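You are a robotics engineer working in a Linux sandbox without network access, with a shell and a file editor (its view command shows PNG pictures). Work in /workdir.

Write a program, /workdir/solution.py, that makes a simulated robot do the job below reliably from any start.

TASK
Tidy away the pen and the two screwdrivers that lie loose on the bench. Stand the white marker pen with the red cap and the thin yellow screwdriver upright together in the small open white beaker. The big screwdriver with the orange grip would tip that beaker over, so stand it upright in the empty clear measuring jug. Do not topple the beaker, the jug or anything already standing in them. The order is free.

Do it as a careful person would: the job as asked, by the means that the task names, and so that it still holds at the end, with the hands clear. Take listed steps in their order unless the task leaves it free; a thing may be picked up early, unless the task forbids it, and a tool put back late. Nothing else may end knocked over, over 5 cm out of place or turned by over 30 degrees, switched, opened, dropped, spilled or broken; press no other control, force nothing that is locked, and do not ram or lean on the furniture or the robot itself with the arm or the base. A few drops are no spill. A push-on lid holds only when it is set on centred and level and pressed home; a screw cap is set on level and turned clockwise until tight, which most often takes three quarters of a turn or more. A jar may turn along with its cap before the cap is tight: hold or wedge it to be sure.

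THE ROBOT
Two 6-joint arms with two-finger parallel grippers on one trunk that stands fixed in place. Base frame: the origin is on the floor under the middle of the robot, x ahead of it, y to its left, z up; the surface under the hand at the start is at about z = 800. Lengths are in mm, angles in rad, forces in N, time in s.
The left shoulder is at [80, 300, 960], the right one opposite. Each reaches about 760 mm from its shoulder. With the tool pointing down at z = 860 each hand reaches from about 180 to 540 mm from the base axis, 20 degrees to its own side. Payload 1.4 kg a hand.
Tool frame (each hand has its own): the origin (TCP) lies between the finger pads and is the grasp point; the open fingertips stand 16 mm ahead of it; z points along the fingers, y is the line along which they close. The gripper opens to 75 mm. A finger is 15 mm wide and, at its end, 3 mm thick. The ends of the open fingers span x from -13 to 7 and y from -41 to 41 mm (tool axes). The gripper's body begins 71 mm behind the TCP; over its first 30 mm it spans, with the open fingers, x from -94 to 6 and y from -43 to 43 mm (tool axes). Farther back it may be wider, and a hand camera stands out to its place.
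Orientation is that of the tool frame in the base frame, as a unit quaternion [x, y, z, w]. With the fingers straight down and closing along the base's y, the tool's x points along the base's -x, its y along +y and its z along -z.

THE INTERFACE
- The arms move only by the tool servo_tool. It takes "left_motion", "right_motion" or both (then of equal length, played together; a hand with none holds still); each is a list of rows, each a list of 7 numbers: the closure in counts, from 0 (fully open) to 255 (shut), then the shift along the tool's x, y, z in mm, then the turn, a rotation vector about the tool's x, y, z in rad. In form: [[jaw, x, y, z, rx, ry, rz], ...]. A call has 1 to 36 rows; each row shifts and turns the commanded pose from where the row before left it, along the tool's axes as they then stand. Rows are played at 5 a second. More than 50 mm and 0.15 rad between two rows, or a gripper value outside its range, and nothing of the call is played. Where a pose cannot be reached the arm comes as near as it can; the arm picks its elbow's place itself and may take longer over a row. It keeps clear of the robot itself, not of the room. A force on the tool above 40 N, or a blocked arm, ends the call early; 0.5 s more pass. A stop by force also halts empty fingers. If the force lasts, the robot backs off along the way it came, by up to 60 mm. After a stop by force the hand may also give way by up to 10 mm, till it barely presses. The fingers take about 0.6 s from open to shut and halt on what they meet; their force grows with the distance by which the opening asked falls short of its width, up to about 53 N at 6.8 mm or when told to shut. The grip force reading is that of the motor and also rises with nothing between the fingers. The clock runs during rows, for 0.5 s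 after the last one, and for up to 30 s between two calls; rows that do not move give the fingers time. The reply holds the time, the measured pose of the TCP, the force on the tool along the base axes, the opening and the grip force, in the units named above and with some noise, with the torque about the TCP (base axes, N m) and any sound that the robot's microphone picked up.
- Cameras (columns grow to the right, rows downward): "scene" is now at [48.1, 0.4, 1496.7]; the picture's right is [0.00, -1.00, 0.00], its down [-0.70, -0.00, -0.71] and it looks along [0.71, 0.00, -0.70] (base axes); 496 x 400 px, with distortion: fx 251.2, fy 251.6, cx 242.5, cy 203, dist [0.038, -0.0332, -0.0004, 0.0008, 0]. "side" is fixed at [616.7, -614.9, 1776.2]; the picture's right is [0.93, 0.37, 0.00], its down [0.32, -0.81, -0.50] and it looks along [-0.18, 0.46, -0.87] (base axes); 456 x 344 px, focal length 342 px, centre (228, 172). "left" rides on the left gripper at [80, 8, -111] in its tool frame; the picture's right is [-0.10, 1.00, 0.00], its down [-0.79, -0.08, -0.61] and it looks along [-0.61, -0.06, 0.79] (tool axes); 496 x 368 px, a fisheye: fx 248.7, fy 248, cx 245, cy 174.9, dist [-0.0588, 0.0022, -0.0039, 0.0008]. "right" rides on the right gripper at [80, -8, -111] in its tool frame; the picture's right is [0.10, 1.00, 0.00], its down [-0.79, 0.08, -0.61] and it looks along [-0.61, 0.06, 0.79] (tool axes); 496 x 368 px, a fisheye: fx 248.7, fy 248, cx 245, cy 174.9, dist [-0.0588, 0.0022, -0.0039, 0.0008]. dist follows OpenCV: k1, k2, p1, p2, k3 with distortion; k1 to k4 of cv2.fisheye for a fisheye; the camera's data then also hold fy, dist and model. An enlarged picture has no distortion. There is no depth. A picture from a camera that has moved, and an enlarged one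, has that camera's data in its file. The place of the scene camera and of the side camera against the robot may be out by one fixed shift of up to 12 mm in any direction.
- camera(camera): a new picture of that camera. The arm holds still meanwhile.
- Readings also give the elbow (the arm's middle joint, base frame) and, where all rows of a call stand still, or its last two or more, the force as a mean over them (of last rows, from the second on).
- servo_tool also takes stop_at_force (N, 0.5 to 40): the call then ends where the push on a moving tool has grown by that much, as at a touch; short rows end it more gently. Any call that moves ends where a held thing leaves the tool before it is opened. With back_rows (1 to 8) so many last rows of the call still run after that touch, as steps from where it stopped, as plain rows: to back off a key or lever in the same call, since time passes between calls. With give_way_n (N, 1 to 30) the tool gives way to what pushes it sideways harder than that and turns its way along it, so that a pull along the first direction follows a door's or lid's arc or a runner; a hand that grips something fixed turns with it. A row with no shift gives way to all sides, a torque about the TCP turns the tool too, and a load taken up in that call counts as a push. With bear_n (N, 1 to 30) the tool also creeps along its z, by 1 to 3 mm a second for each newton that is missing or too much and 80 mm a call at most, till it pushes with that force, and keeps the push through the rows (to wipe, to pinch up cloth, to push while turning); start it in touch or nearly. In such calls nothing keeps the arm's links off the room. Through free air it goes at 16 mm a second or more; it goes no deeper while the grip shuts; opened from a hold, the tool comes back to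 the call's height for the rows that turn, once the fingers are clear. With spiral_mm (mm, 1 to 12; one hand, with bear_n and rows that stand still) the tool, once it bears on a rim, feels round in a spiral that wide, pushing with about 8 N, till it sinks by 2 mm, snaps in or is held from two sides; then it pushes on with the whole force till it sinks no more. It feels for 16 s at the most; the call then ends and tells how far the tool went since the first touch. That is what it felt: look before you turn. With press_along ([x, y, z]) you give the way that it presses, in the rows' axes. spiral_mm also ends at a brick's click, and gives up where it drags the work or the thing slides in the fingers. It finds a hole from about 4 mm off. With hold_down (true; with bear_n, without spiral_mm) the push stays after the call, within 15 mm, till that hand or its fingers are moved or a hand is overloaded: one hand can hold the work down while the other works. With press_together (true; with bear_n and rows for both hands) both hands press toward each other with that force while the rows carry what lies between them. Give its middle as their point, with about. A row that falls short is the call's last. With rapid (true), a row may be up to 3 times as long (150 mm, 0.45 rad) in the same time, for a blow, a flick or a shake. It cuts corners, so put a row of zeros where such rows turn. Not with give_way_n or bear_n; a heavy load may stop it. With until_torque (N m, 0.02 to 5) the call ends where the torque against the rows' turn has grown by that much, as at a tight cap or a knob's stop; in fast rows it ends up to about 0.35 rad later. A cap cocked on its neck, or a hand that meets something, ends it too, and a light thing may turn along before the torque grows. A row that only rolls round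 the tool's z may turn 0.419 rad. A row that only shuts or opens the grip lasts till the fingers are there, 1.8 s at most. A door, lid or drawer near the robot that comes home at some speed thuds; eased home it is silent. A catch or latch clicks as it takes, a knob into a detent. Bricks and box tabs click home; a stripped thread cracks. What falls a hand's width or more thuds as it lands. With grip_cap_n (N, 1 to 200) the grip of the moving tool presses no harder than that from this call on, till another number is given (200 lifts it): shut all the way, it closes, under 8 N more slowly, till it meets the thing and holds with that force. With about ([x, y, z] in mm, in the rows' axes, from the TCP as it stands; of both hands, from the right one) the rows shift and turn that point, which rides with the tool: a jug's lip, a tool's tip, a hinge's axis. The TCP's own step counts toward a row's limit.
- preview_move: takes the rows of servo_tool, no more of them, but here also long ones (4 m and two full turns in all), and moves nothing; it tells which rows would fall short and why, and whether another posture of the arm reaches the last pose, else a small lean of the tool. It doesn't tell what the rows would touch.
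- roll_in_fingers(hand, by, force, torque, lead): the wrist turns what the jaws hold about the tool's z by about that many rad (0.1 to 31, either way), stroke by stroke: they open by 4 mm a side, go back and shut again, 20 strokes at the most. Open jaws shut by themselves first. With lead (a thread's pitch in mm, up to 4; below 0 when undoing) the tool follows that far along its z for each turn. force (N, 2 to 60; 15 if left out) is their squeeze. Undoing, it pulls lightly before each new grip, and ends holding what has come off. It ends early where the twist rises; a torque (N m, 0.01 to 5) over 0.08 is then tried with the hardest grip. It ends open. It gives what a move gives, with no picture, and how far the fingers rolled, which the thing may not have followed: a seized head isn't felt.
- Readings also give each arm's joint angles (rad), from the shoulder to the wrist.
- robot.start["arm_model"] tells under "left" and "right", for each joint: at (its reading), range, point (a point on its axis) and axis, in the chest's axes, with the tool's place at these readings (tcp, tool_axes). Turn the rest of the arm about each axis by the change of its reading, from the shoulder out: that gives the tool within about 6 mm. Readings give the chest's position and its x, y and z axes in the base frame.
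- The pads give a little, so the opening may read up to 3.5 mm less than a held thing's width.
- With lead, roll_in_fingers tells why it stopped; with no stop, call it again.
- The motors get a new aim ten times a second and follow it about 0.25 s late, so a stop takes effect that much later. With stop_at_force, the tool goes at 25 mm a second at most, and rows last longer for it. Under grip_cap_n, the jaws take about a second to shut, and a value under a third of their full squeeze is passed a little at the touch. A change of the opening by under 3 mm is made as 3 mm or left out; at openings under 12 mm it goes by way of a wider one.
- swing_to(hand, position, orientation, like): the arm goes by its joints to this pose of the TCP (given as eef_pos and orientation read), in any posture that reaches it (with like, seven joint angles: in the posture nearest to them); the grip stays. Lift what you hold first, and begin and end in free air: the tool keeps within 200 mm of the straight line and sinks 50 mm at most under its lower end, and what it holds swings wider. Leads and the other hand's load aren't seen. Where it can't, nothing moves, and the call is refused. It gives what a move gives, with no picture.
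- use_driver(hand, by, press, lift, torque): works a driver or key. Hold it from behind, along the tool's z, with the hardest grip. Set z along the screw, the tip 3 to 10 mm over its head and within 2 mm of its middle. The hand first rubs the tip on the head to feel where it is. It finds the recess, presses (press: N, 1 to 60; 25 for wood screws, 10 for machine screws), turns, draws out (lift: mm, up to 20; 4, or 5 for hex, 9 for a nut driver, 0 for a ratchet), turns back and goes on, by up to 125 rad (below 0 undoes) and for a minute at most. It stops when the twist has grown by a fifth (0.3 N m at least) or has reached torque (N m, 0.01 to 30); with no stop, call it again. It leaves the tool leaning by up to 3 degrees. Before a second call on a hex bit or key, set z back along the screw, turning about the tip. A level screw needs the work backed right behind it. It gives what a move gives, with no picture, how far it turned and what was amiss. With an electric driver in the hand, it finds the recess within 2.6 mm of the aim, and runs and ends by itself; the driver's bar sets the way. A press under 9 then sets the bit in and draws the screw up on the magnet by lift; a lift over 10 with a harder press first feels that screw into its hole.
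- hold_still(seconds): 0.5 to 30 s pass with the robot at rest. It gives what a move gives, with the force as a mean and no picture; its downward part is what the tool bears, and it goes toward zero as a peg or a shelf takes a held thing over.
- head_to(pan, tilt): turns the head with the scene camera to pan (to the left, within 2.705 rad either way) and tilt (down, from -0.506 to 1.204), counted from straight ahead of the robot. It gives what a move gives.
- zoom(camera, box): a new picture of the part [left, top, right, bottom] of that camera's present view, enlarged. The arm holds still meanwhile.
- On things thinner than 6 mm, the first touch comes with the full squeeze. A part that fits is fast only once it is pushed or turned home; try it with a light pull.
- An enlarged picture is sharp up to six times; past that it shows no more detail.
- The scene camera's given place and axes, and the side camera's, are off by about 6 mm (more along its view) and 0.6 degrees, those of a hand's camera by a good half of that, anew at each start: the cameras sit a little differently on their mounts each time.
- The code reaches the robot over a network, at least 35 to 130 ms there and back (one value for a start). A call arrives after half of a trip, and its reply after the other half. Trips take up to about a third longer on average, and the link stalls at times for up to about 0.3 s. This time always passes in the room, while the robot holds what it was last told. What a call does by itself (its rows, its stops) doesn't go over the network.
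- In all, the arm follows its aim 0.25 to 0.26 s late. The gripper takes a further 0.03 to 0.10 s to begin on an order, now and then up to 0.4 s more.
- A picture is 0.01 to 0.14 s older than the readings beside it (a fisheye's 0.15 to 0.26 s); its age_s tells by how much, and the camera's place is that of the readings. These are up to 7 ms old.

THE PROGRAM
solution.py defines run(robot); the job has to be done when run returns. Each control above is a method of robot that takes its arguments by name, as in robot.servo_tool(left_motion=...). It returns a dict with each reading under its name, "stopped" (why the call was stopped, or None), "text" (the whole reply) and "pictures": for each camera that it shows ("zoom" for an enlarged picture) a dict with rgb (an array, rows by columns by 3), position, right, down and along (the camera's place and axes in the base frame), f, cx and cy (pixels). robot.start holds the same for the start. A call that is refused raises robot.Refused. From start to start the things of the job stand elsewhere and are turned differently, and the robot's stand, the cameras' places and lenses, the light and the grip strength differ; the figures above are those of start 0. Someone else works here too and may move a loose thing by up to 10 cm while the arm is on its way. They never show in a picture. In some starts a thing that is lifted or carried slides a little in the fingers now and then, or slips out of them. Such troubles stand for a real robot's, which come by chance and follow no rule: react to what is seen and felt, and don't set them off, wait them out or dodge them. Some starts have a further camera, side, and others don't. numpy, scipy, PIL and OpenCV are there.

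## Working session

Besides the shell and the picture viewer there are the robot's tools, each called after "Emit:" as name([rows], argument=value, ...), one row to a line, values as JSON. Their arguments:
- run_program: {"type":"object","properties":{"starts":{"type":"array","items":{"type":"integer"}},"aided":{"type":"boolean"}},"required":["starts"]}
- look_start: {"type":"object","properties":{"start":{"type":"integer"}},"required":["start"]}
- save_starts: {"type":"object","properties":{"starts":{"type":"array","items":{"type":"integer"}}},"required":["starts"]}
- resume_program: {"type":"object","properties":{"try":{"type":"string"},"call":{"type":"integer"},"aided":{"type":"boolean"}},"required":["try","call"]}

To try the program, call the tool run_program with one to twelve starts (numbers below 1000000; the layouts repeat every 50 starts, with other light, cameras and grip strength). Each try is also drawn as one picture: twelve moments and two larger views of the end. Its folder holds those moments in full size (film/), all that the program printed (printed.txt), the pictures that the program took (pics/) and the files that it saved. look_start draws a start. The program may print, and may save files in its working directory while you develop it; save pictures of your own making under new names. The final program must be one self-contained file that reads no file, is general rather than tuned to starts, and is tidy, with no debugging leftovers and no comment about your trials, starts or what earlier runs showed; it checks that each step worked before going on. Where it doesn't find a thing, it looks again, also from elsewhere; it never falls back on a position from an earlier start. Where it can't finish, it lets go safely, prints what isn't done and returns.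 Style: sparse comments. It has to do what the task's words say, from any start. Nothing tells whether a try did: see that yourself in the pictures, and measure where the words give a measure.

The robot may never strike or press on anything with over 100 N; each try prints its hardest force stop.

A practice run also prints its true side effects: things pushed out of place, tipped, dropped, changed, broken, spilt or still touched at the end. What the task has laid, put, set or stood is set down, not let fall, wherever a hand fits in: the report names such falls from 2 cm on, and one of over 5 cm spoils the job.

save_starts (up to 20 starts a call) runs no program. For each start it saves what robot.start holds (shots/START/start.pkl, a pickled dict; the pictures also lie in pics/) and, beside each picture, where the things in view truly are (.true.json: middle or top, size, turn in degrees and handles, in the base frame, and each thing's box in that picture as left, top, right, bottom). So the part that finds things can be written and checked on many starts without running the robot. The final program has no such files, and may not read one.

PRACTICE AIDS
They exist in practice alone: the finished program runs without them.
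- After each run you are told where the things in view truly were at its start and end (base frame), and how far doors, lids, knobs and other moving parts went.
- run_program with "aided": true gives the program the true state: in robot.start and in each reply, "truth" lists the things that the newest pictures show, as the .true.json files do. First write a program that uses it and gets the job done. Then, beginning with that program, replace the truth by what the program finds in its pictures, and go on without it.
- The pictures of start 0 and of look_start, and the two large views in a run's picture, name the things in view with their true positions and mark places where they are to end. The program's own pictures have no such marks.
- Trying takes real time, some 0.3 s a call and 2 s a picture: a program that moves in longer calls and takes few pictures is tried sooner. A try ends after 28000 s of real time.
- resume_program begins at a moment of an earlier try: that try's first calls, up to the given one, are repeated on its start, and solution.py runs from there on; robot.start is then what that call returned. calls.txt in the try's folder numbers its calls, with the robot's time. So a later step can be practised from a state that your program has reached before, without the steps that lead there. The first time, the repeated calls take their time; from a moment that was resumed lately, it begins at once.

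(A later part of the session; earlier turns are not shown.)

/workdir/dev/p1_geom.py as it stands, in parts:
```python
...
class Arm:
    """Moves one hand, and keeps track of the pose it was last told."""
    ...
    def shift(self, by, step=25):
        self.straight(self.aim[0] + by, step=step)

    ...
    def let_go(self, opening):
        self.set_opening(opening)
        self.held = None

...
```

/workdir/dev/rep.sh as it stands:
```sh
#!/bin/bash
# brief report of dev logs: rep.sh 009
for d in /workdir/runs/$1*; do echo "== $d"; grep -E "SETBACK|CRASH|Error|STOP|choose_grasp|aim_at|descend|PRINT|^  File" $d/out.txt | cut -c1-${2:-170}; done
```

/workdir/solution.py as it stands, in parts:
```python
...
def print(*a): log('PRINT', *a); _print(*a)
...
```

Emit:
run_program(starts=[21,5,2,13], aided=true)

```text
start 21: the program ran to its end; ended at 374 s after 339 calls; force stops 0; side effects: none; picture: runs/010_start21/film.png
truly, at the start (base frame, mm): marker pen middle [402.0, 169.0, 809.0], turned -172.0 degrees; concentrate beaker middle [494.0, 57.0, 834.0], turned -126.0 degrees; precision driver middle [414.0, 274.0, 805.0], turned -39.0 degrees; cross screwdriver middle [498.0, -435.0, 815.0], turned -29.0 degrees; measuring jug middle [495.0, -126.0, 872.0], turned -4.0 degrees; meter probe middle [622.0, -338.0, 805.0], turned -90.0 degrees; probe lead middle [622.0, -195.0, 815.0]; meter probe middle [652.0, -338.0, 805.0], turned -90.0 degrees; servo motor middle [645.0, 385.0, 813.0], turned -55.0 degrees; multimeter dial middle [677.0, -200.0, 839.0], turned to 0.0 degrees (shut 0.0, open 120.0); probe lead middle [693.0, -299.0, 809.0]; vice screw middle [670.0, 451.0, 822.0], turned to 0.0 degrees (shut 0.0, open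 1800.0); multimeter middle [689.0, -200.0, 820.0], turned -90.0 degrees; lithium cell middle [680.0, -430.0, 812.0], turned -90.0 degrees; lithium cell middle [680.0, -464.0, 812.0], turned -90.0 degrees; relay middle [715.0, 385.0, 809.0], turned -80.0 degrees
truly, at the end (base frame, mm): marker pen middle [506.0, 47.0, 871.0], turned 163.0 degrees; concentrate beaker middle [497.0, 56.0, 834.0], turned -126.0 degrees; precision driver middle [484.0, 55.0, 863.0], turned 25.0 degrees; cross screwdriver middle [469.0, -121.0, 889.0], turned 3.0 degrees; measuring jug middle [495.0, -126.0, 872.0], turned -3.0 degrees; screen cloth middle [477.0, 853.0, 801.0], its own corners [[361.0, 962.0, 801.0], [367.0, 744.0, 802.0], [587.0, 749.0, 801.0], [581.0, 967.0, 801.0]], 100% lying open
truly, parts that move: multimeter dial turns from 0 (shut) to 120 (open) degrees: 0 at the start, 0 to 0 on the way, 0 at the end; vice screw turns from 0 (shut) to 1800 (open) degrees: 0 at the start, 0 to 0 on the way, 0 at the end; test motor disc turns from 0 (shut) to 360 (open) degrees: -0 at the start, -0 to -0 on the way, -0 at the end; left robot wheel turns from 0 (shut) to 360 (open) degrees: -0 at the start, -0 to -0 on the way, -0 at the end; vice jaw slides from 0 (shut) to 30 (open) mm: 0 at the start, 0 to 0 on the way, 0 at the end; robot power switch slides from 0 (shut) to 8 (open) mm: -0 at the start, -0 to -0 on the way, -0 at the end
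Not done: the big screwdriver is not seen standing in the jug.

start 5: the program ran to its end; ended at 839 s after 674 calls; force stops 0; side effects: water jug tipped; concentrate beaker tipped; water jug was pushed out of place; concentrate beaker was pushed out of place; picture: runs/010_start5/film.png
truly, at the start (base frame, mm): marker pen middle [378.0, 272.0, 809.0], turned -55.0 degrees; concentrate beaker middle [384.0, -74.0, 834.0], turned 120.0 degrees; precision driver middle [364.0, 101.0, 805.0], turned -8.0 degrees; cross screwdriver middle [402.0, -397.0, 815.0], turned -31.0 degrees; measuring jug middle [425.0, -198.0, 872.0], turned 178.0 degrees; probe lead middle [572.0, -245.0, 815.0]; meter probe middle [572.0, -388.0, 805.0], turned -90.0 degrees; multimeter dial middle [627.0, -250.0, 839.0], turned to 0.0 degrees (shut 0.0, open 120.0); meter probe middle [602.0, -388.0, 805.0], turned -90.0 degrees; multimeter middle [639.0, -250.0, 820.0], turned -90.0 degrees; probe lead middle [643.0, -349.0, 809.0]; servo motor middle [595.0, 335.0, 813.0], turned -55.0 degrees; lithium cell middle [630.0, -480.0, 812.0], turned -90.0 degrees; test motor disc middle [730.0, -385.0, 846.0], turned to -0.0 degrees (shut 0.0, open 360.0); vice screw middle [620.0, 401.0, 822.0], turned to 0.0 degrees (shut 0.0, open 1800.0); six volt test motor middle [730.0, -385.0, 820.0], turned -90.0 degrees
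truly, at the end (base frame, mm): marker pen middle [372.0, -57.0, 810.0], turned 153.0 degrees; concentrate beaker middle [420.0, -82.0, 822.0], turned 74.0 degrees; precision driver middle [379.0, 133.0, 805.0], turned -8.0 degrees; cross screwdriver middle [463.0, -355.0, 814.0], turned 102.0 degrees; measuring jug middle [445.0, -315.0, 857.0], turned -171.0 degrees; screen cloth middle [427.0, 803.0, 801.0], its own corners [[311.0, 912.0, 801.0], [317.0, 694.0, 802.0], [537.0, 699.0, 801.0], [531.0, 917.0, 801.0]], 100% lying open
truly, parts that move: multimeter dial turns from 0 (shut) to 120 (open) degrees: 0 at the start, 0 to 0 on the way, 0 at the end; test motor disc turns from 0 (shut) to 360 (open) degrees: -0 at the start, -0 to -0 on the way, -0 at the end; vice screw turns from 0 (shut) to 1800 (open) degrees: 0 at the start, 0 to 0 on the way, 0 at the end; vice jaw slides from 0 (shut) to 30 (open) mm: 0 at the start, 0 to 0 on the way, 0 at the end; left robot wheel turns from 0 (shut) to 360 (open) degrees: -0 at the start, -0 to -0 on the way, -0 at the end; robot power switch slides from 0 (shut) to 8 (open) mm: -0 at the start, -0 to -0 on the way, -0 at the end
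Setback: the marker pen is not between the fingers.
Setback: the right arm was held up: stopped in row 7 (right hand): the held thing left the tool; the commanded pose is now the measured one.
Setback: the beaker is out of sight.
Setback: the right arm was held up: stopped in row 6 (right hand): the held thing left the tool; the commanded pose is now the measured one.
Setback: the beaker is out of sight.
Setback: the thin screwdriver doesn't come to rest over the beaker.
Not done: the marker pen is not seen standing in the beaker.
Not done: the thin screwdriver is not seen standing in the beaker.
Not done: the big screwdriver is not seen standing in the jug.

start 2: the program ran to its end; ended at 708 s after 640 calls; force stops 0; side effects: none; picture: runs/010_start2/film.png
truly, at the start (base frame, mm): marker pen middle [463.0, 362.0, 809.0], turned -149.0 degrees; concentrate beaker middle [456.0, 68.0, 834.0], turned 145.0 degrees; precision driver middle [423.0, 170.0, 805.0], turned -47.0 degrees; cross screwdriver middle [423.0, -365.0, 815.0], turned 25.0 degrees; measuring jug middle [458.0, -124.0, 872.0], turned -13.0 degrees; meter probe middle [622.0, -338.0, 805.0], turned -90.0 degrees; probe lead middle [622.0, -195.0, 815.0]; meter probe middle [652.0, -338.0, 805.0], turned -90.0 degrees; servo motor middle [645.0, 385.0, 813.0], turned -55.0 degrees; multimeter dial middle [677.0, -200.0, 839.0], turned to 0.0 degrees (shut 0.0, open 120.0); probe lead middle [693.0, -299.0, 809.0]; multimeter middle [689.0, -200.0, 820.0], turned -90.0 degrees; vice screw middle [670.0, 451.0, 822.0], turned to 0.0 degrees (shut 0.0, open 1800.0); lithium cell middle [680.0, -430.0, 812.0], turned -90.0 degrees; lithium cell middle [680.0,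 -464.0, 812.0], turned -90.0 degrees; cell tray middle [680.0, -465.0, 805.0], turned -90.0 degrees
truly, at the end (base frame, mm): marker pen middle [467.0, 53.0, 872.0], turned 96.0 degrees; concentrate beaker middle [462.0, 64.0, 834.0], turned 145.0 degrees; precision driver middle [473.0, 70.0, 863.0], turned -173.0 degrees; cross screwdriver middle [485.0, -112.0, 903.0], turned -145.0 degrees; measuring jug middle [476.0, -122.0, 872.0], turned -7.0 degrees; screen cloth middle [477.0, 853.0, 801.0], its own corners [[361.0, 962.0, 801.0], [367.0, 744.0, 802.0], [587.0, 749.0, 801.0], [581.0, 967.0, 801.0]], 100% lying open
truly, parts that move: multimeter dial turns from 0 (shut) to 120 (open) degrees: 0 at the start, 0 to 0 on the way, 0 at the end; vice screw turns from 0 (shut) to 1800 (open) degrees: 0 at the start, 0 to 0 on the way, 0 at the end; test motor disc turns from 0 (shut) to 360 (open) degrees: -0 at the start, -0 to -0 on the way, -0 at the end; vice jaw slides from 0 (shut) to 30 (open) mm: 0 at the start, 0 to 0 on the way, 0 at the end; left robot wheel turns from 0 (shut) to 360 (open) degrees: -0 at the start, -0 to -0 on the way, -0 at the end; robot power switch slides from 0 (shut) to 8 (open) mm: -0 at the start, -0 to -0 on the way, -0 at the end
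Setback: the thin screwdriver is not where it was.
Setback: the big screwdriver met something on its way into the jug.
Setback: the big screwdriver met something on its way into the jug.
Done: the pen and the thin screwdriver stand in the beaker, the big screwdriver in the jug.

start 13: the program ran to its end; ended at 251 s after 217 calls; force stops 0; side effects: none; picture: runs/010_start13/film.png
truly, at the start (base frame, mm): marker pen middle [505.0, 208.0, 809.0], turned 90.0 degrees; concentrate beaker middle [565.0, 128.0, 834.0], turned 79.0 degrees; precision driver middle [431.0, 391.0, 805.0], turned 100.0 degrees; cross screwdriver middle [500.0, -250.0, 815.0], turned -50.0 degrees; measuring jug middle [529.0, -47.0, 872.0], turned 79.0 degrees; meter probe middle [672.0, -288.0, 805.0], turned -90.0 degrees; meter probe middle [702.0, -288.0, 805.0], turned -90.0 degrees; probe lead middle [672.0, -145.0, 815.0]; servo motor middle [695.0, 435.0, 813.0], turned -55.0 degrees; lithium cell middle [730.0, -380.0, 812.0], turned -90.0 degrees; lithium cell middle [730.0, -414.0, 812.0], turned -90.0 degrees; probe lead middle [743.0, -249.0, 809.0]; cell tray middle [730.0, -415.0, 805.0], turned -90.0 degrees; multimeter dial middle [727.0, -150.0, 839.0], turned to 0.0 degrees (shut 0.0, open 120.0); lithium cell middle [730.0, -448.0, 812.0], turned -90.0 degrees; multimeter middle [739.0, -150.0, 820.0], turned -90.0 degrees
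truly, at the end (base frame, mm): marker pen middle [567.0, 114.0, 871.0], turned -94.0 degrees; concentrate beaker middle [570.0, 127.0, 834.0], turned 78.0 degrees; precision driver middle [558.0, 129.0, 863.0], turned 15.0 degrees; cross screwdriver middle [534.0, -38.0, 904.0], turned -115.0 degrees; measuring jug middle [529.0, -47.0, 872.0], turned 79.0 degrees
truly, parts that move: multimeter dial turns from 0 (shut) to 120 (open) degrees: 0 at the start, 0 to 0 on the way, 0 at the end; left robot wheel turns from 0 (shut) to 360 (open) degrees: -0 at the start, -0 to -0 on the way, -0 at the end; vice screw turns from 0 (shut) to 1800 (open) degrees: 0 at the start, 0 to 0 on the way, 0 at the end; vice jaw slides from 0 (shut) to 30 (open) mm: 0 at the start, 0 to 0 on the way, 0 at the end; robot power switch slides from 0 (shut) to 8 (open) mm: -0 at the start, -0 to -0 on the way, -0 at the end; test motor disc turns from 0 (shut) to 360 (open) degrees: -0 at the start, -0 to -0 on the way, -0 at the end
Setback: the thin screwdriver is not where it was.
Done: the pen and the thin screwdriver stand in the beaker, the big screwdriver in the jug.
```

```bash
cd /workdir/dev; ./rep.sh 010_start5 200; ./rep.sh 010_start21 200
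```

```text
== /workdir/runs/010_start5
[  14.9 #15] choose_grasp marker pen left turned=False slant 19 cost 0.00 later 0.43 lay None (1.1s)
[  36.8 #30] descend height -2.2 off [-0.8  0.1 -2.2] lag [ -0.1   1.9 -13. ] (0.0s)
[  37.6 #32] pick SETBACK the marker pen is not between the fingers
[  46.4 #34] PRINT Setback: the marker pen is not between the fingers.
[  46.4 #41] choose_grasp marker pen left turned=False slant 12 cost 0.05 later 0.43 lay None (1.4s)
[  68.0 #54] descend height -0.1 off [ 1.  -0.1 -0.1] lag [ -3.8   1.9 -16.7] (0.0s)
[  89.8 #75] aim_at_vessel pinch 120.5 droop 4.0 cost 0.11 spot [-2.   3.5  3. ] axis [0.1, -0.18, 0.98] way [0.03, -0.05, 1.0] z [-0.14, -0.92, -0.36] shift [ 10.4 -16.6   0. ] (1.2s)
[  93.2 #78] descend height 74.5 off [10.4 -1.7 74.5] lag [-6.6  2.7 -8.2] (0.0s)
[  94.8 #79] lower_in SETBACK the marker pen met something on its way into the beaker
[ 101.4 #89] aim_at_vessel pinch 129.9 droop 13.5 cost 0.00 spot [0. 4. 3.] axis [0.0, -0.21, 0.98] way [0.0, -0.06, 1.0] z [-0.1, -0.91, -0.39] shift [  4.2 -14.7   0. ] (0.8s)
[ 111.3 #99] descend height 3.8 off [ 1.6 -2.6  3.8] lag [ -1.4   3.4 -14.2] (0.0s)
[ 125.4 #112] choose_grasp thin screwdriver right turned=False slant 26 cost 0.03 later 8.67 lay None (1.0s)
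[ 155.9 #130] descend height 3.2 off [0.  0.4 3.2] lag [  0.9  -3.2 -14.6] (0.0s)
[ 161.4 #134] STOP stopped in row 7 (right hand): the held thing left the tool; the commanded pose is now the measured one
[ 161.4 #134] pick SETBACK the right arm was held up: stopped in row 7 (right hand): the held thing left the tool; the commanded pose is now the measured one
[ 179.8 #140] PRINT Setback: the right arm was held up: stopped in row 7 (right hand): the held thing left the tool; the commanded pose is now the measured one.
[ 179.8 #147] choose_grasp thin screwdriver right turned=False slant 26 cost 0.06 later 8.59 lay None (1.7s)
[ 209.0 #161] descend height 3.4 off [1.3 0.  3.4] lag [ -0.2  -1.7 -13.4] (0.0s)
[ 229.0 #174] aim_at_vessel SETBACK the beaker is out of sight
[ 229.0 #174] stand SETBACK the beaker is out of sight
[ 252.9 #187] descend height 4.3 off [1.8 1.3 4.3] lag [ -1.9  -1.9 -13.3] (0.0s)
[ 272.7 #194] PRINT Setback: the beaker is out of sight.
[ 272.7 #202] choose_grasp big screwdriver right turned=True slant 0 cost 0.00 later 0.41 lay [ 405.4 -451.3  816. ] (1.8s)
[ 299.9 #224] descend height 0.2 off [ 0.3 -0.1  0.2] lag [-2.5  1.9 -9.7] (0.0s)
[ 304.6 #228] STOP stopped in row 6 (right hand): the held thing left the tool; the commanded pose is now the measured one
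[ 304.6 #228] pick SETBACK the right arm was held up: stopped in row 6 (right hand): the held thing left the tool; the commanded pose is now the measured one
[ 311.5 #231] PRINT Setback: the right arm was held up: stopped in row 6 (right hand): the held thing left the tool; the commanded pose is now the measured one.
[ 311.5 #239] choose_grasp big screwdriver right turned=True slant 0 cost 0.00 later 0.51 lay [ 426.5 -420.6  816. ] (2.4s)
[ 330.2 #251] descend height -0.1 off [ 1.2 -0.6 -0.1] lag [ -2.9   0.8 -11.9] (0.0s)
[ 350.9 #269] descend height -0.2 off [-0.6  0.1 -0.2] lag [  1.9  -0.2 -11.7] (0.0s)
[ 362.3 #281] choose_grasp big screwdriver right turned=False slant 5 cost 0.00 later 0.95 lay None (0.8s)
[ 380.5 #295] descend height -0.9 off [-0.5  0.  -0.9] lag [ -1.4   1.5 -12.6] (0.0s)
[ 408.6 #317] aim_at_vessel pinch 178.6 droop 4.0 cost 0.36 spot [-3.5  2.   5. ] axis [0.24, -0.14, 0.96] way [0.02, -0.01, 1.0] z [0.74, 0.61, -0.27] shift [ 1.8 -1.8  0. ] (1.2s)
[ 423.8 #332] descend height -0.0 off [ 2.1  0.3 -0. ] lag [-0.5  0.2 -3.3] (0.0s)
[ 476.4 #381] choose_grasp thin screwdriver right turned=False slant 26 cost 0.03 later 6.97 lay None (1.5s)
[ 502.6 #398] descend height 3.8 off [0.3 0.3 3.8] lag [  0.2  -4.  -14.9] (0.0s)
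[ 522.0 #411] aim_at_vessel SETBACK the beaker is out of sight
[ 522.0 #411] stand SETBACK the beaker is out of sight
[ 545.4 #424] descend height 4.5 off [1.4 2.1 4.5] lag [ -2.6  -4.8 -13.5] (0.0s)
[ 562.2 #429] PRINT Setback: the beaker is out of sight.
[ 601.6 #465] choose_grasp thin screwdriver right turned=False slant 26 cost 0.06 later 5.74 lay None (0.9s)
[ 623.4 #477] descend height 4.1 off [ 0.9 -0.1  4.1] lag [ -0.5  -3.7 -15.4] (0.0s)
[ 671.3 #523] aim_at_vessel SETBACK the thin screwdriver doesn't come to rest over the beaker
[ 708.2 #558] aim_at_vessel pinch 125.7 droop 4.0 cost 1.62 spot [ 0. 14.  3.] axis [0.17, -0.12, 0.98] way [0.06, -0.11, 1.0] z [0.27, 0.55, -0.79] shift [ 11.2 -12.2   0. ] (1.3s)
[ 719.1 #569] descend height -8.0 off [-0.4  1.4 -8. ] lag [-0.6  0.1 -4. ] (0.0s)
[ 723.8 #572] lower_in SETBACK the beaker has moved
[ 759.5 #612] aim_at_vessel SETBACK the thin screwdriver doesn't come to rest over the beaker
[ 759.5 #612] stand SETBACK the thin screwdriver doesn't come to rest over the beaker
[ 779.9 #625] descend height 5.2 off [0.8 1.2 5.2] lag [ -1.4  -4.3 -14.2] (0.0s)
[ 799.2 #632] PRINT Setback: the thin screwdriver doesn't come to rest over the beaker.
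[ 838.6 #674] PRINT Not done: the marker pen is not seen standing in the beaker.
[ 838.6 #674] PRINT Not done: the thin screwdriver is not seen standing in the beaker.
[ 838.6 #674] PRINT Not done: the big screwdriver is not seen standing in the jug.
== /workdir/runs/010_start21
[  13.6 #15] choose_grasp marker pen left turned=True slant 5 cost 0.00 later 0.39 lay None (0.3s)
[  35.4 #32] descend height -1.0 off [-0.1 -0.7 -1. ] lag [ -2.2   0.2 -13.4] (0.0s)
[  57.6 #54] aim_at_vessel pinch 112.7 droop 4.0 cost 0.21 spot [-3.5  2.   3. ] axis [0.18, -0.1, 0.98] way [0.05, -0.03, 1.0] z [0.28, -0.94, -0.19] shift [-12.  -13.6   0. ] (1.1s)
[  66.5 #63] descend height 2.2 off [ 0.1 -0.9  2.2] lag [ -1.5   2.5 -11.7] (0.0s)
[  78.8 #75] choose_grasp thin screwdriver left turned=True slant 0 cost 0.00 later 0.22 lay [427.7 294.6 816. ] (2.3s)
[ 102.7 #92] descend height -0.6 off [ 0.7 -0.3 -0.6] lag [ -4.1  -0.4 -13.4] (0.0s)
[ 119.1 #108] descend height 1.6 off [0.7 0.6 1.6] lag [ -2.8  -0.3 -10.6] (0.0s)
[ 131.1 #119] choose_grasp thin screwdriver left turned=False slant 19 cost 0.00 later 1.62 lay None (1.3s)
[ 148.7 #131] descend height -2.0 off [ 1.   0.2 -2. ] lag [-3.6 -1.8 -9.8] (0.0s)
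[ 178.6 #157] aim_at_vessel pinch 109.9 droop 6.2 cost 1.60 spot [ 0. 14.  3.] axis [0.0, -0.02, 1.0] way [-0.06, -0.11, 1.0] z [0.1, -0.93, -0.35] shift [-15.8 -16.    0. ] (1.5s)
[ 188.4 #167] descend height -3.6 off [ 0.3  0.  -3.6] lag [ -0.7   1.2 -10.5] (0.0s)
[ 201.1 #179] choose_grasp big screwdriver right turned=True slant 0 cost 0.00 later 0.05 lay [ 441.4 -422.9  816. ] (1.3s)
[ 223.0 #196] descend height 0.7 off [-0.1  0.4  0.7] lag [ -2.3   1.9 -15. ] (0.0s)
[ 241.4 #213] descend height -0.1 off [ 0.4  0.2 -0.1] lag [ -1.5   1.  -12.9] (0.0s)
[ 249.5 #224] choose_grasp big screwdriver right turned=False slant 5 cost 0.00 later 0.77 lay None (1.3s)
[ 279.4 #247] descend height -2.9 off [ 0.  -0.4 -2.9] lag [ -2.8   0.3 -11.5] (0.0s)
[ 310.4 #276] aim_at_vessel pinch 179.8 droop 4.0 cost 0.28 spot [-3.5 -2.   5. ] axis [0.24, 0.14, 0.96] way [0.02, 0.01, 1.0] z [0.85, 0.35, -0.4] shift [-21.8  -8.5   0. ] (1.5s)
[ 325.5 #291] descend height 2.2 off [2.1 0.7 2.2] lag [ 0.5  0.4 -3.8] (0.1s)
[ 373.7 #339] PRINT Not done: the big screwdriver is not seen standing in the jug.
```

View /workdir/runs/010_start5/film.png

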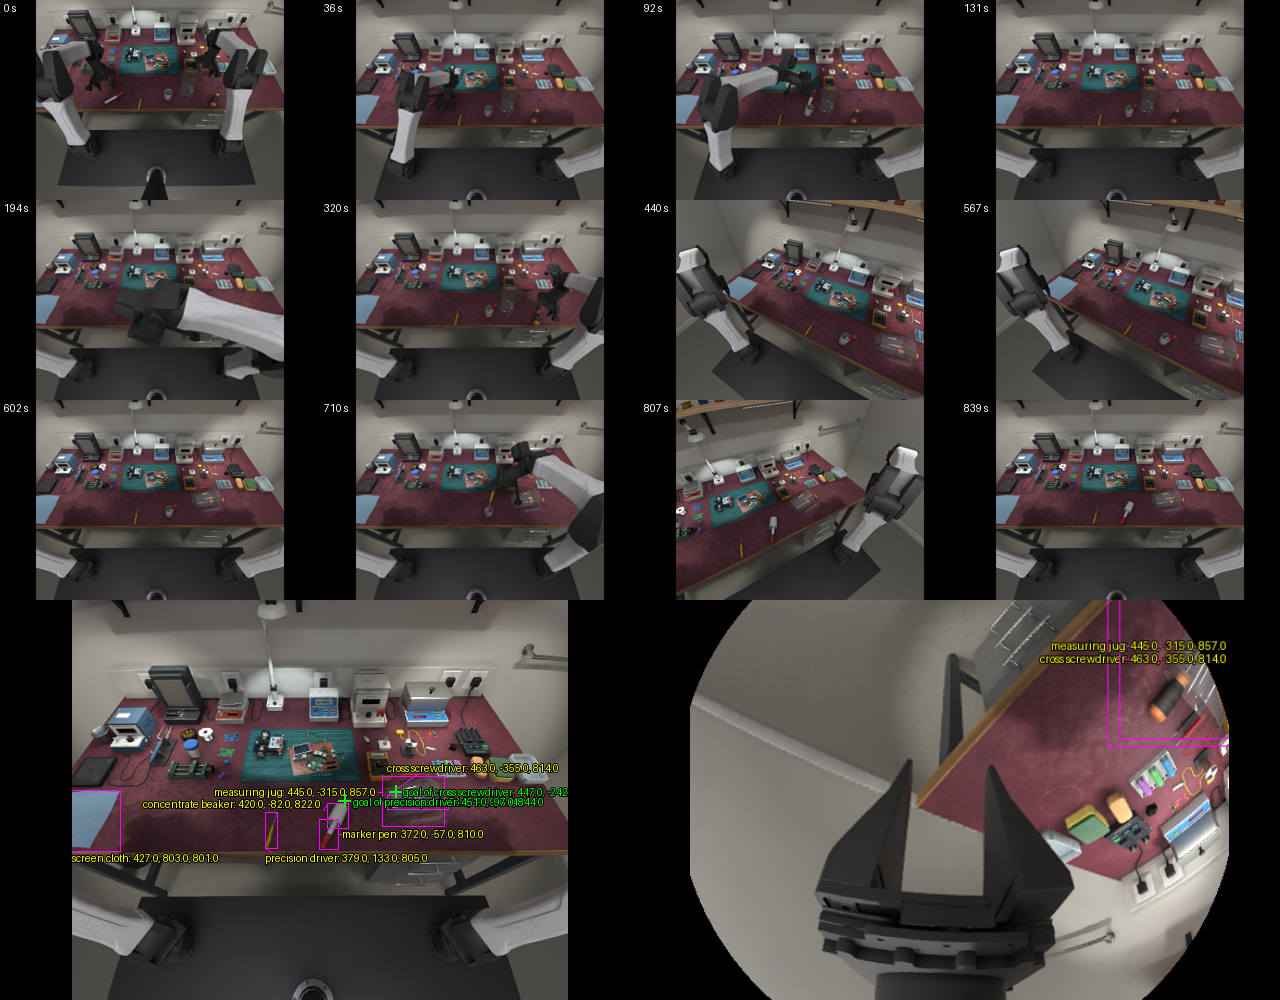

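```bash
cd /workdir/runs; awk '/^\[ 380/,/^\[ 44/' 010_start5/out.txt | cut -c1-230 | head -30; echo; awk '/^\[ 279/,/^\[ 35/' 010_start21/out.txt | cut -c1-230 | head -24; sed -n 330,340p 010_start5/calls.txt; ls 010_start5/film
```

```text
[ 380.5 #295] descend height -0.9 off [-0.5  0.  -0.9] lag [ -1.4   1.5 -12.6] (0.0s)
[ 381.3 #297]     pick big screwdriver q 0.75 d [ 1.1 -1.7  0. ] dtip [ 1.  -1.7  0. ] ang 0.0 c [ 443.1 -378.8  815.7] err [-4.9 -2.8  0.7] #109
[ 383.2 #298] set_opening 0 -> width 32.2 (0.0s)
[ 385.9 #301]     see_in_hand big screwdriver q 0.72 d [-1.4  4.3  1. ] dtip [23.2 -9.4  2.4] ang 9.4 c [ 435.5 -372.4  852. ] err [-5.5 -2.4  2. ] #110
[ 385.9 #301] pick pinch 174.5 at [ 0.  -3.6 -0.9] axis [-0.98, -0.16, -0.07] w 32.2 (0.2s)
[ 400.9 #306]     see_in_hand big screwdriver q 0.68 d [-0.3 -0.2  1.4] dtip [1.  3.3 1. ] ang 1.2 c [ 447.1 -229.5 1063.1] err [ 4.1 -1.5  3.1] #111
[ 400.9 #307]     check_vessel jug q 0.65 d [-2.  -0.4  0. ] at [ 432.2 -196.9  800. ] err [-6.8  0.6] #112
[ 400.9 #307]     see_over_vessel big screwdriver q 0.66 d [-0.7 -2.3  0. ] dtip [11.8 15.6 -2.6] ang 7.3 c [ 450.5 -225.7 1058.2] err [ 7.5  2.3 -1.8] #113
[ 406.1 #312]     see_in_hand big screwdriver q 0.71 d [1.8 0.3 2.4] dtip [-8.6  1.3  5.5] ang 3.5 c [ 453.5 -209.6 1063.4] err [7.5 2.4 1.4] #114
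[ 406.1 #313]     check_vessel jug q 0.67 d [1.7 0.6 0. ] at [ 434.6 -193.9  800. ] err [-4.4  3.6] #115
[ 406.1 #313]     see_over_vessel big screwdriver q 0.61 d [2.8 1.1 0. ] dtip [-6.3  4.9  3.2] ang 3.4 c [ 454.8 -207.4 1059.9] err [ 8.8  4.6 -2.1] #116
[ 408.6 #316]     see_in_hand big screwdriver q 0.69 d [1.9 0.2 3.4] dtip [-7.1 -9.9  4.7] ang 4.3 c [ 453.7 -214.  1064.5] err [ 3.7 -0.   1.5] #117
[ 408.6 #317]     check_vessel jug q 0.68 d [1.6 0.2 0. ] at [ 433.4 -194.8  800. ] err [-5.6  2.6] #118
[ 408.6 #317]     see_over_vessel big screwdriver q 0.63 d [ 1.2 -0.4  0. ] dtip [ 0.4 -0.   0.2] ang 0.3 c [ 456.5 -210.1 1060.5] err [ 6.5  3.9 -2.5] #119
[ 408.6 #317] aim_at_vessel pinch 178.6 droop 4.0 cost 0.36 spot [-3.5  2.   5. ] axis [0.24, -0.14, 0.96] way [0.02, -0.01, 1.0] z [0.74, 0.61, -0.27] shift [ 1.8 -1.8  0. ] (1.2s)
[ 423.8 #332] descend height -0.0 off [ 2.1  0.3 -0. ] lag [-0.5  0.2 -3.3] (0.0s)
[ 424.6 #334]     check_vessel jug q 0.59 d [ 2.2 -1.   0. ] at [ 434.4 -195.4  800. ] err [-5.6  2.1] #120
[ 424.6 #334] lower_in  (0.1s)
[ 426.5 #335] set_opening 48 -> width 48.0 (0.0s)
[ 426.5 #335] stand  (1.3s)
[ 435.0 #340]     find_vessel beaker q 0.86 d [-0.4  0.3  0. ] at [374.7 -76.2 800. ] err [-5.3  4.8] #121
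[ 435.0 #341]     fit_standing marker pen q 0.89 d [-0.6 -2.7  0. ] dtip [-0.6 -2.7  0. ] ang 5.3 c [367.8 -88.3 868.9] err [-8.2  4.7 -2.1] #122
[ 435.0 #341]     fit_standing marker pen q 0.86 d [1.4 3.7 0. ] dtip [1.4 3.7 0. ] ang 14.2 c [368.7 -87.4 868.4] err [-7.3  5.6 -2.6] #123
[ 435.0 #342]     fit_standing thin screwdriver q 0.00 d [0. 0. 0.] dtip [0. 0. 0.] ang 0.0 c [381.2 -65.5 866.2] err [   9.2 -187.5   61.2] #124
[ 435.0 #342]     fit_standing thin screwdriver q 0.00 d [0. 0. 0.] dtip [0. 0. 0.] ang 0.0 c [374.7 -76.2 867.5] err [   2.7 -198.2   62.5] #125
[ 435.0 #343]     find_lying thin screwdriver q 1.00 d [-0.1 -0.5  0. ] dtip [-0.1 -0.7  0. ] ang 0.2 c [360.5 126.1 805.4] err [-11.5   4.1   0.4] #126
[ 435.0 #343]     find_lying thin screwdriver q 0.75 d [-1.6 -0.2  0. ] dtip [-1.6  0.   0. ] ang 0.2 c [309.2 131.5 805.4] err [-62.8   9.5   0.4] #127
[ 435.0 #344]     fit_standing big screwdriver q 0.01 d [-9.9  2.1  0. ] dtip [-9.9  2.1  0. ] ang 11.2 c [ 432.  -190.6  905.9] err [-31.  164.4  91.9] #128
[ 435.0 #344]     fit_standing big screwdriver q 0.08 d [0.7 5.2 0. ] dtip [0.7 5.2 0. ] ang 7.7 c [ 438.1 -177.   905.6] err [-24.9 178.   91.6] #129
[ 439.8 #349]     fit_standing big screwdriver q 0.04 d [-7.4 -3.4  0. ] dtip [-7.4 -3.4  0. ] ang 14.9 c [ 433.1 -188.9  905.7] err [-29.9 166.1  91.7] #130

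[ 279.4 #247] descend height -2.9 off [ 0.  -0.4 -2.9] lag [ -2.8   0.3 -11.5] (0.0s)
[ 280.2 #249]     pick big screwdriver q 0.80 d [ 0.9 -1.9  0. ] dtip [-0.6 -1.8  0. ] ang 0.7 c [ 431.4 -463.3  813.7] err [-8.6  7.7 -1.3] #84
[ 282.0 #250] set_opening 0 -> width 30.4 (0.0s)
[ 285.3 #253]     see_in_hand big screwdriver q 0.80 d [ 1.5 -1.3 -0.3] dtip [11.1 -1.3 -7.1] ang 3.9 c [ 419.9 -463.2  845.5] err [-9.1  7.8 -0.5] #85
[ 285.3 #253] pick pinch 174.9 at [ 0.  -1.5  0.2] axis [-0.99, 0.06, -0.12] w 28.5 (0.3s)
[ 293.9 #257]     see_in_hand big screwdriver q 0.74 d [-0.4 -0.4  0.1] dtip [ 2.2 14.4 -2.7] ang 5.0 c [ 454.7 -123.3 1070.9] err [-8.3 -0.3  6.9] #86
[ 293.9 #258]     check_vessel jug q 0.79 d [ 0.4 -0.2  0. ] at [ 477.3 -116.6  800. ] err [-3.7  8.5] #87
[ 293.9 #258]     see_over_vessel big screwdriver q 0.56 d [3.8 6.1 0. ] dtip [25.6 29.1 -0. ] ang 10.4 c [ 467.5 -114.3 1068.1] err [4.5 8.7 4.1] #88
[ 304.5 #266]     see_in_hand big screwdriver q 0.82 d [2.1 1.  1.6] dtip [-16.3  14.2   6.1] ang 7.4 c [ 494.6  -96.1 1063.3] err [4.6 1.9 3.3] #89
[ 304.5 #267]     check_vessel jug q 0.77 d [ 0.2 -0.1  0. ] at [ 473.8 -122.7  800. ] err [-7.3  2.3] #90
[ 304.5 #267]     see_over_vessel big screwdriver q 0.53 d [8.3 2.5 0. ] dtip [-11.9   8.2   5.8] ang 7.1 c [ 499.9  -98.1 1061. ] err [ 9.9 -0.1  1. ] #91
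[ 308.2 #271]     see_in_hand big screwdriver q 0.82 d [2.5 2.1 3.4] dtip [-0.5  7.4  3.5] ang 2.0 c [ 501.5  -97.8 1064.1] err [3.5 0.2 3.1] #92
[ 308.2 #272]     check_vessel jug q 0.78 d [0.  0.2 0. ] at [ 465.5 -125.   800. ] err [-15.5   0.1] #93
[ 308.2 #272]     see_over_vessel big screwdriver q 0.49 d [ 1.9 -0.2  0. ] dtip [-4.9  3.4  1.4] ang 2.5 c [ 499.4 -100.8 1061.6] err [ 1.4 -2.8  0.6] #94
[ 310.4 #275]     see_in_hand big screwdriver q 0.80 d [2.4 2.1 3.2] dtip [8.2 5.5 1.5] ang 2.2 c [ 507.2  -99.3 1062.3] err [4.2 2.7 2.3] #95
[ 310.4 #276]     check_vessel jug q 0.77 d [ 0.1 -0.7  0. ] at [ 463.7 -125.5  800. ] err [-17.3  -0.5] #96
[ 310.4 #276]     see_over_vessel big screwdriver q 0.51 d [ 1.4 -0.7  0. ] dtip [ 3.3 -2.3 -0.2] ang 0.8 c [ 504.5 -104.3 1059.9] err [ 1.5 -2.3 -0.1] #97
[ 310.4 #276] aim_at_vessel pinch 179.8 droop 4.0 cost 0.28 spot [-3.5 -2.   5. ] axis [0.24, 0.14, 0.96] way [0.02, 0.01, 1.0] z [0.85, 0.35, -0.4] shift [-21.8  -8.5   0. ] (1.5s)
[ 325.5 #291] descend height 2.2 off [2.1 0.7 2.2] lag [ 0.5  0.4 -3.8] (0.1s)
[ 326.3 #293]     check_vessel jug q 0.67 d [-3.9  1.7  0. ] at [ 458.5 -123.1  800. ] err [-22.6   2.2] #98
[ 326.3 #293] lower_in  (0.1s)
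[ 328.1 #294] set_opening 48 -> width 48.4 (0.0s)
[ 328.1 #294] stand  (1.6s)
[ 337.6 #300]     find_vessel beaker q 0.84 d [-1.1 -0.3  0. ] at [483.1  60.7 800. ] err [-13.9   4.7] #99
330 422.1 s servo_tool
331 423.0 s servo_tool
332 423.8 s servo_tool
333 424.6 s servo_tool
334 424.8 s zoom
335 426.5 s servo_tool
336 428.7 s servo_tool
337 435.0 s servo_tool
338 435.1 s zoom
339 435.3 s zoom
340 435.7 s zoom
00_0s.png
01_36s.png
02_92s.png
03_131s.png
04_194s.png
05_320s.png
06_440s.png
07_567s.png
08_602s.png
09_710s.png
10_807s.png
11_839s.png
```

```bash
cd /workdir/dev; cat > exp_head.py <<'EOF'

def snap(robot, tag, cams=('scene',), box=None, names=('cross screwdriver','measuring jug')):
    from PIL import Image
    for c in cams:
        r = robot.camera(camera=c)
        for t in r.get('truth') or []:
            if t['name'] in names and c==cams[0]: print(tag, t['name'], t['centre'], t.get('yaw'), t.get('tilt'))
        im = r['pictures'][c]['rgb']
        if box and c=='scene': im = robot.zoom(camera=c, box=box)['pictures']['zoom']['rgb']
        Image.fromarray(im).save(f'x_{tag}_{c}.png')
EOF
cat p1_geom.py exp_head.py - > ../solution.py <<'EOF'
def run(robot):
    a = Arm(robot, 'right'); a.opening = 0
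    box=[260,60,420,190]
    print(a.P, a.R[:,2])
    snap(robot,'0',('scene','right'),box)
    a.let_go(48); snap(robot,'1',('scene','right'),box)
    a.shift(-22*a.R[:,2],10); snap(robot,'2',('scene','right'),box)
    a.shift(-23*a.R[:,2],10); snap(robot,'3',('scene','right'),box); print(a.P)
EOF
```

```text
(no output)
```

Emit:
resume_program(try="010_start5", call=333, aided=true)

```text
start 5: the program ran to its end; ended at 432 s after 15 calls; force stops 0; side effects: none; picture: runs/011_start5/film.png
truly, at the start (base frame, mm): marker pen middle [378.0, 272.0, 809.0], turned -55.0 degrees; concentrate beaker middle [384.0, -74.0, 834.0], turned 120.0 degrees; precision driver middle [364.0, 101.0, 805.0], turned -8.0 degrees; cross screwdriver middle [402.0, -397.0, 815.0], turned -31.0 degrees; measuring jug middle [425.0, -198.0, 872.0], turned 178.0 degrees; probe lead middle [572.0, -245.0, 815.0]; meter probe middle [572.0, -388.0, 805.0], turned -90.0 degrees; multimeter dial middle [627.0, -250.0, 839.0], turned to 0.0 degrees (shut 0.0, open 120.0); meter probe middle [602.0, -388.0, 805.0], turned -90.0 degrees; multimeter middle [639.0, -250.0, 820.0], turned -90.0 degrees; probe lead middle [643.0, -349.0, 809.0]; servo motor middle [595.0, 335.0, 813.0], turned -55.0 degrees; lithium cell middle [630.0, -480.0, 812.0], turned -90.0 degrees; test motor disc middle [730.0, -385.0, 846.0], turned to -0.0 degrees (shut 0.0, open 360.0); vice screw middle [620.0, 401.0, 822.0], turned to 0.0 degrees (shut 0.0, open 1800.0); six volt test motor middle [730.0, -385.0, 820.0], turned -90.0 degrees
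truly, at the end (base frame, mm): marker pen middle [376.0, -93.0, 871.0], turned -130.0 degrees; concentrate beaker middle [380.0, -81.0, 834.0], turned 120.0 degrees; precision driver middle [372.0, 122.0, 805.0], turned -6.0 degrees; cross screwdriver middle [438.0, -227.0, 902.0], turned 99.0 degrees; measuring jug middle [425.0, -197.0, 872.0], turned 178.0 degrees; probe lead middle [572.0, -245.0, 815.0]; multimeter dial middle [627.0, -250.0, 839.0], turned to 0.0 degrees (shut 0.0, open 120.0); multimeter middle [639.0, -250.0, 820.0], turned -90.0 degrees; meter probe middle [572.0, -388.0, 805.0], turned -90.0 degrees; meter probe middle [602.0, -388.0, 805.0], turned -90.0 degrees; probe lead middle [643.0, -349.0, 809.0]; small lithium cell middle [685.0, -122.0, 805.0], turned -86.0 degrees; ultrasonic distance sensor middle [698.0, -81.0, 818.0], turned -79.0 degrees; lithium cell middle [630.0, -480.0, 812.0], turned -90.0 degrees; test motor disc middle [730.0, -385.0, 846.0], turned to -0.0 degrees (shut 0.0, open 360.0); test lamp bulb middle [760.0, -295.0, 833.0], turned -90.0 degrees
truly, parts that move: multimeter dial turns from 0 (shut) to 120 (open) degrees: 0 at the start, 0 to 0 on the way, 0 at the end; test motor disc turns from 0 (shut) to 360 (open) degrees: -0 at the start, -0 to -0 on the way, -0 at the end; vice screw turns from 0 (shut) to 1800 (open) degrees: 0 at the start, 0 to 0 on the way, 0 at the end; left robot wheel turns from 0 (shut) to 360 (open) degrees: -0 at the start, -0 to -0 on the way, -0 at the end
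[ 472.7 -214.4  976.4] [ 0.75124508  0.6160476  -0.23688855]
0 cross screwdriver [454.0, -211.0, 905.0] 157.0 83
0 measuring jug [426.0, -197.0, 872.0] 178.0 0
1 cross screwdriver [457.0, -213.0, 904.0] 155.0 82
1 measuring jug [425.0, -197.0, 872.0] 178.0 0
2 cross screwdriver [449.0, -219.0, 904.0] 132.0 88
2 measuring jug [425.0, -197.0, 872.0] 178.0 0
3 cross screwdriver [438.0, -227.0, 902.0] 99.0 96
3 measuring jug [425.0, -197.0, 872.0] 178.0 0
[ 441.2 -238.5  986.6]
```

```bash
cd /workdir/runs/011_start5; python - <<'EOF'
import cv2,numpy as np
rows=[np.hstack([cv2.resize(cv2.imread(f'x_{i}_{c}.png'),(400,310)) for i in range(4)]) for c in('scene','right')]
cv2.imwrite('/workdir/dev/m1.png',(255*(np.vstack(rows)/255.)**.75).astype(np.uint8))
EOF
```

```text
(no output)
```

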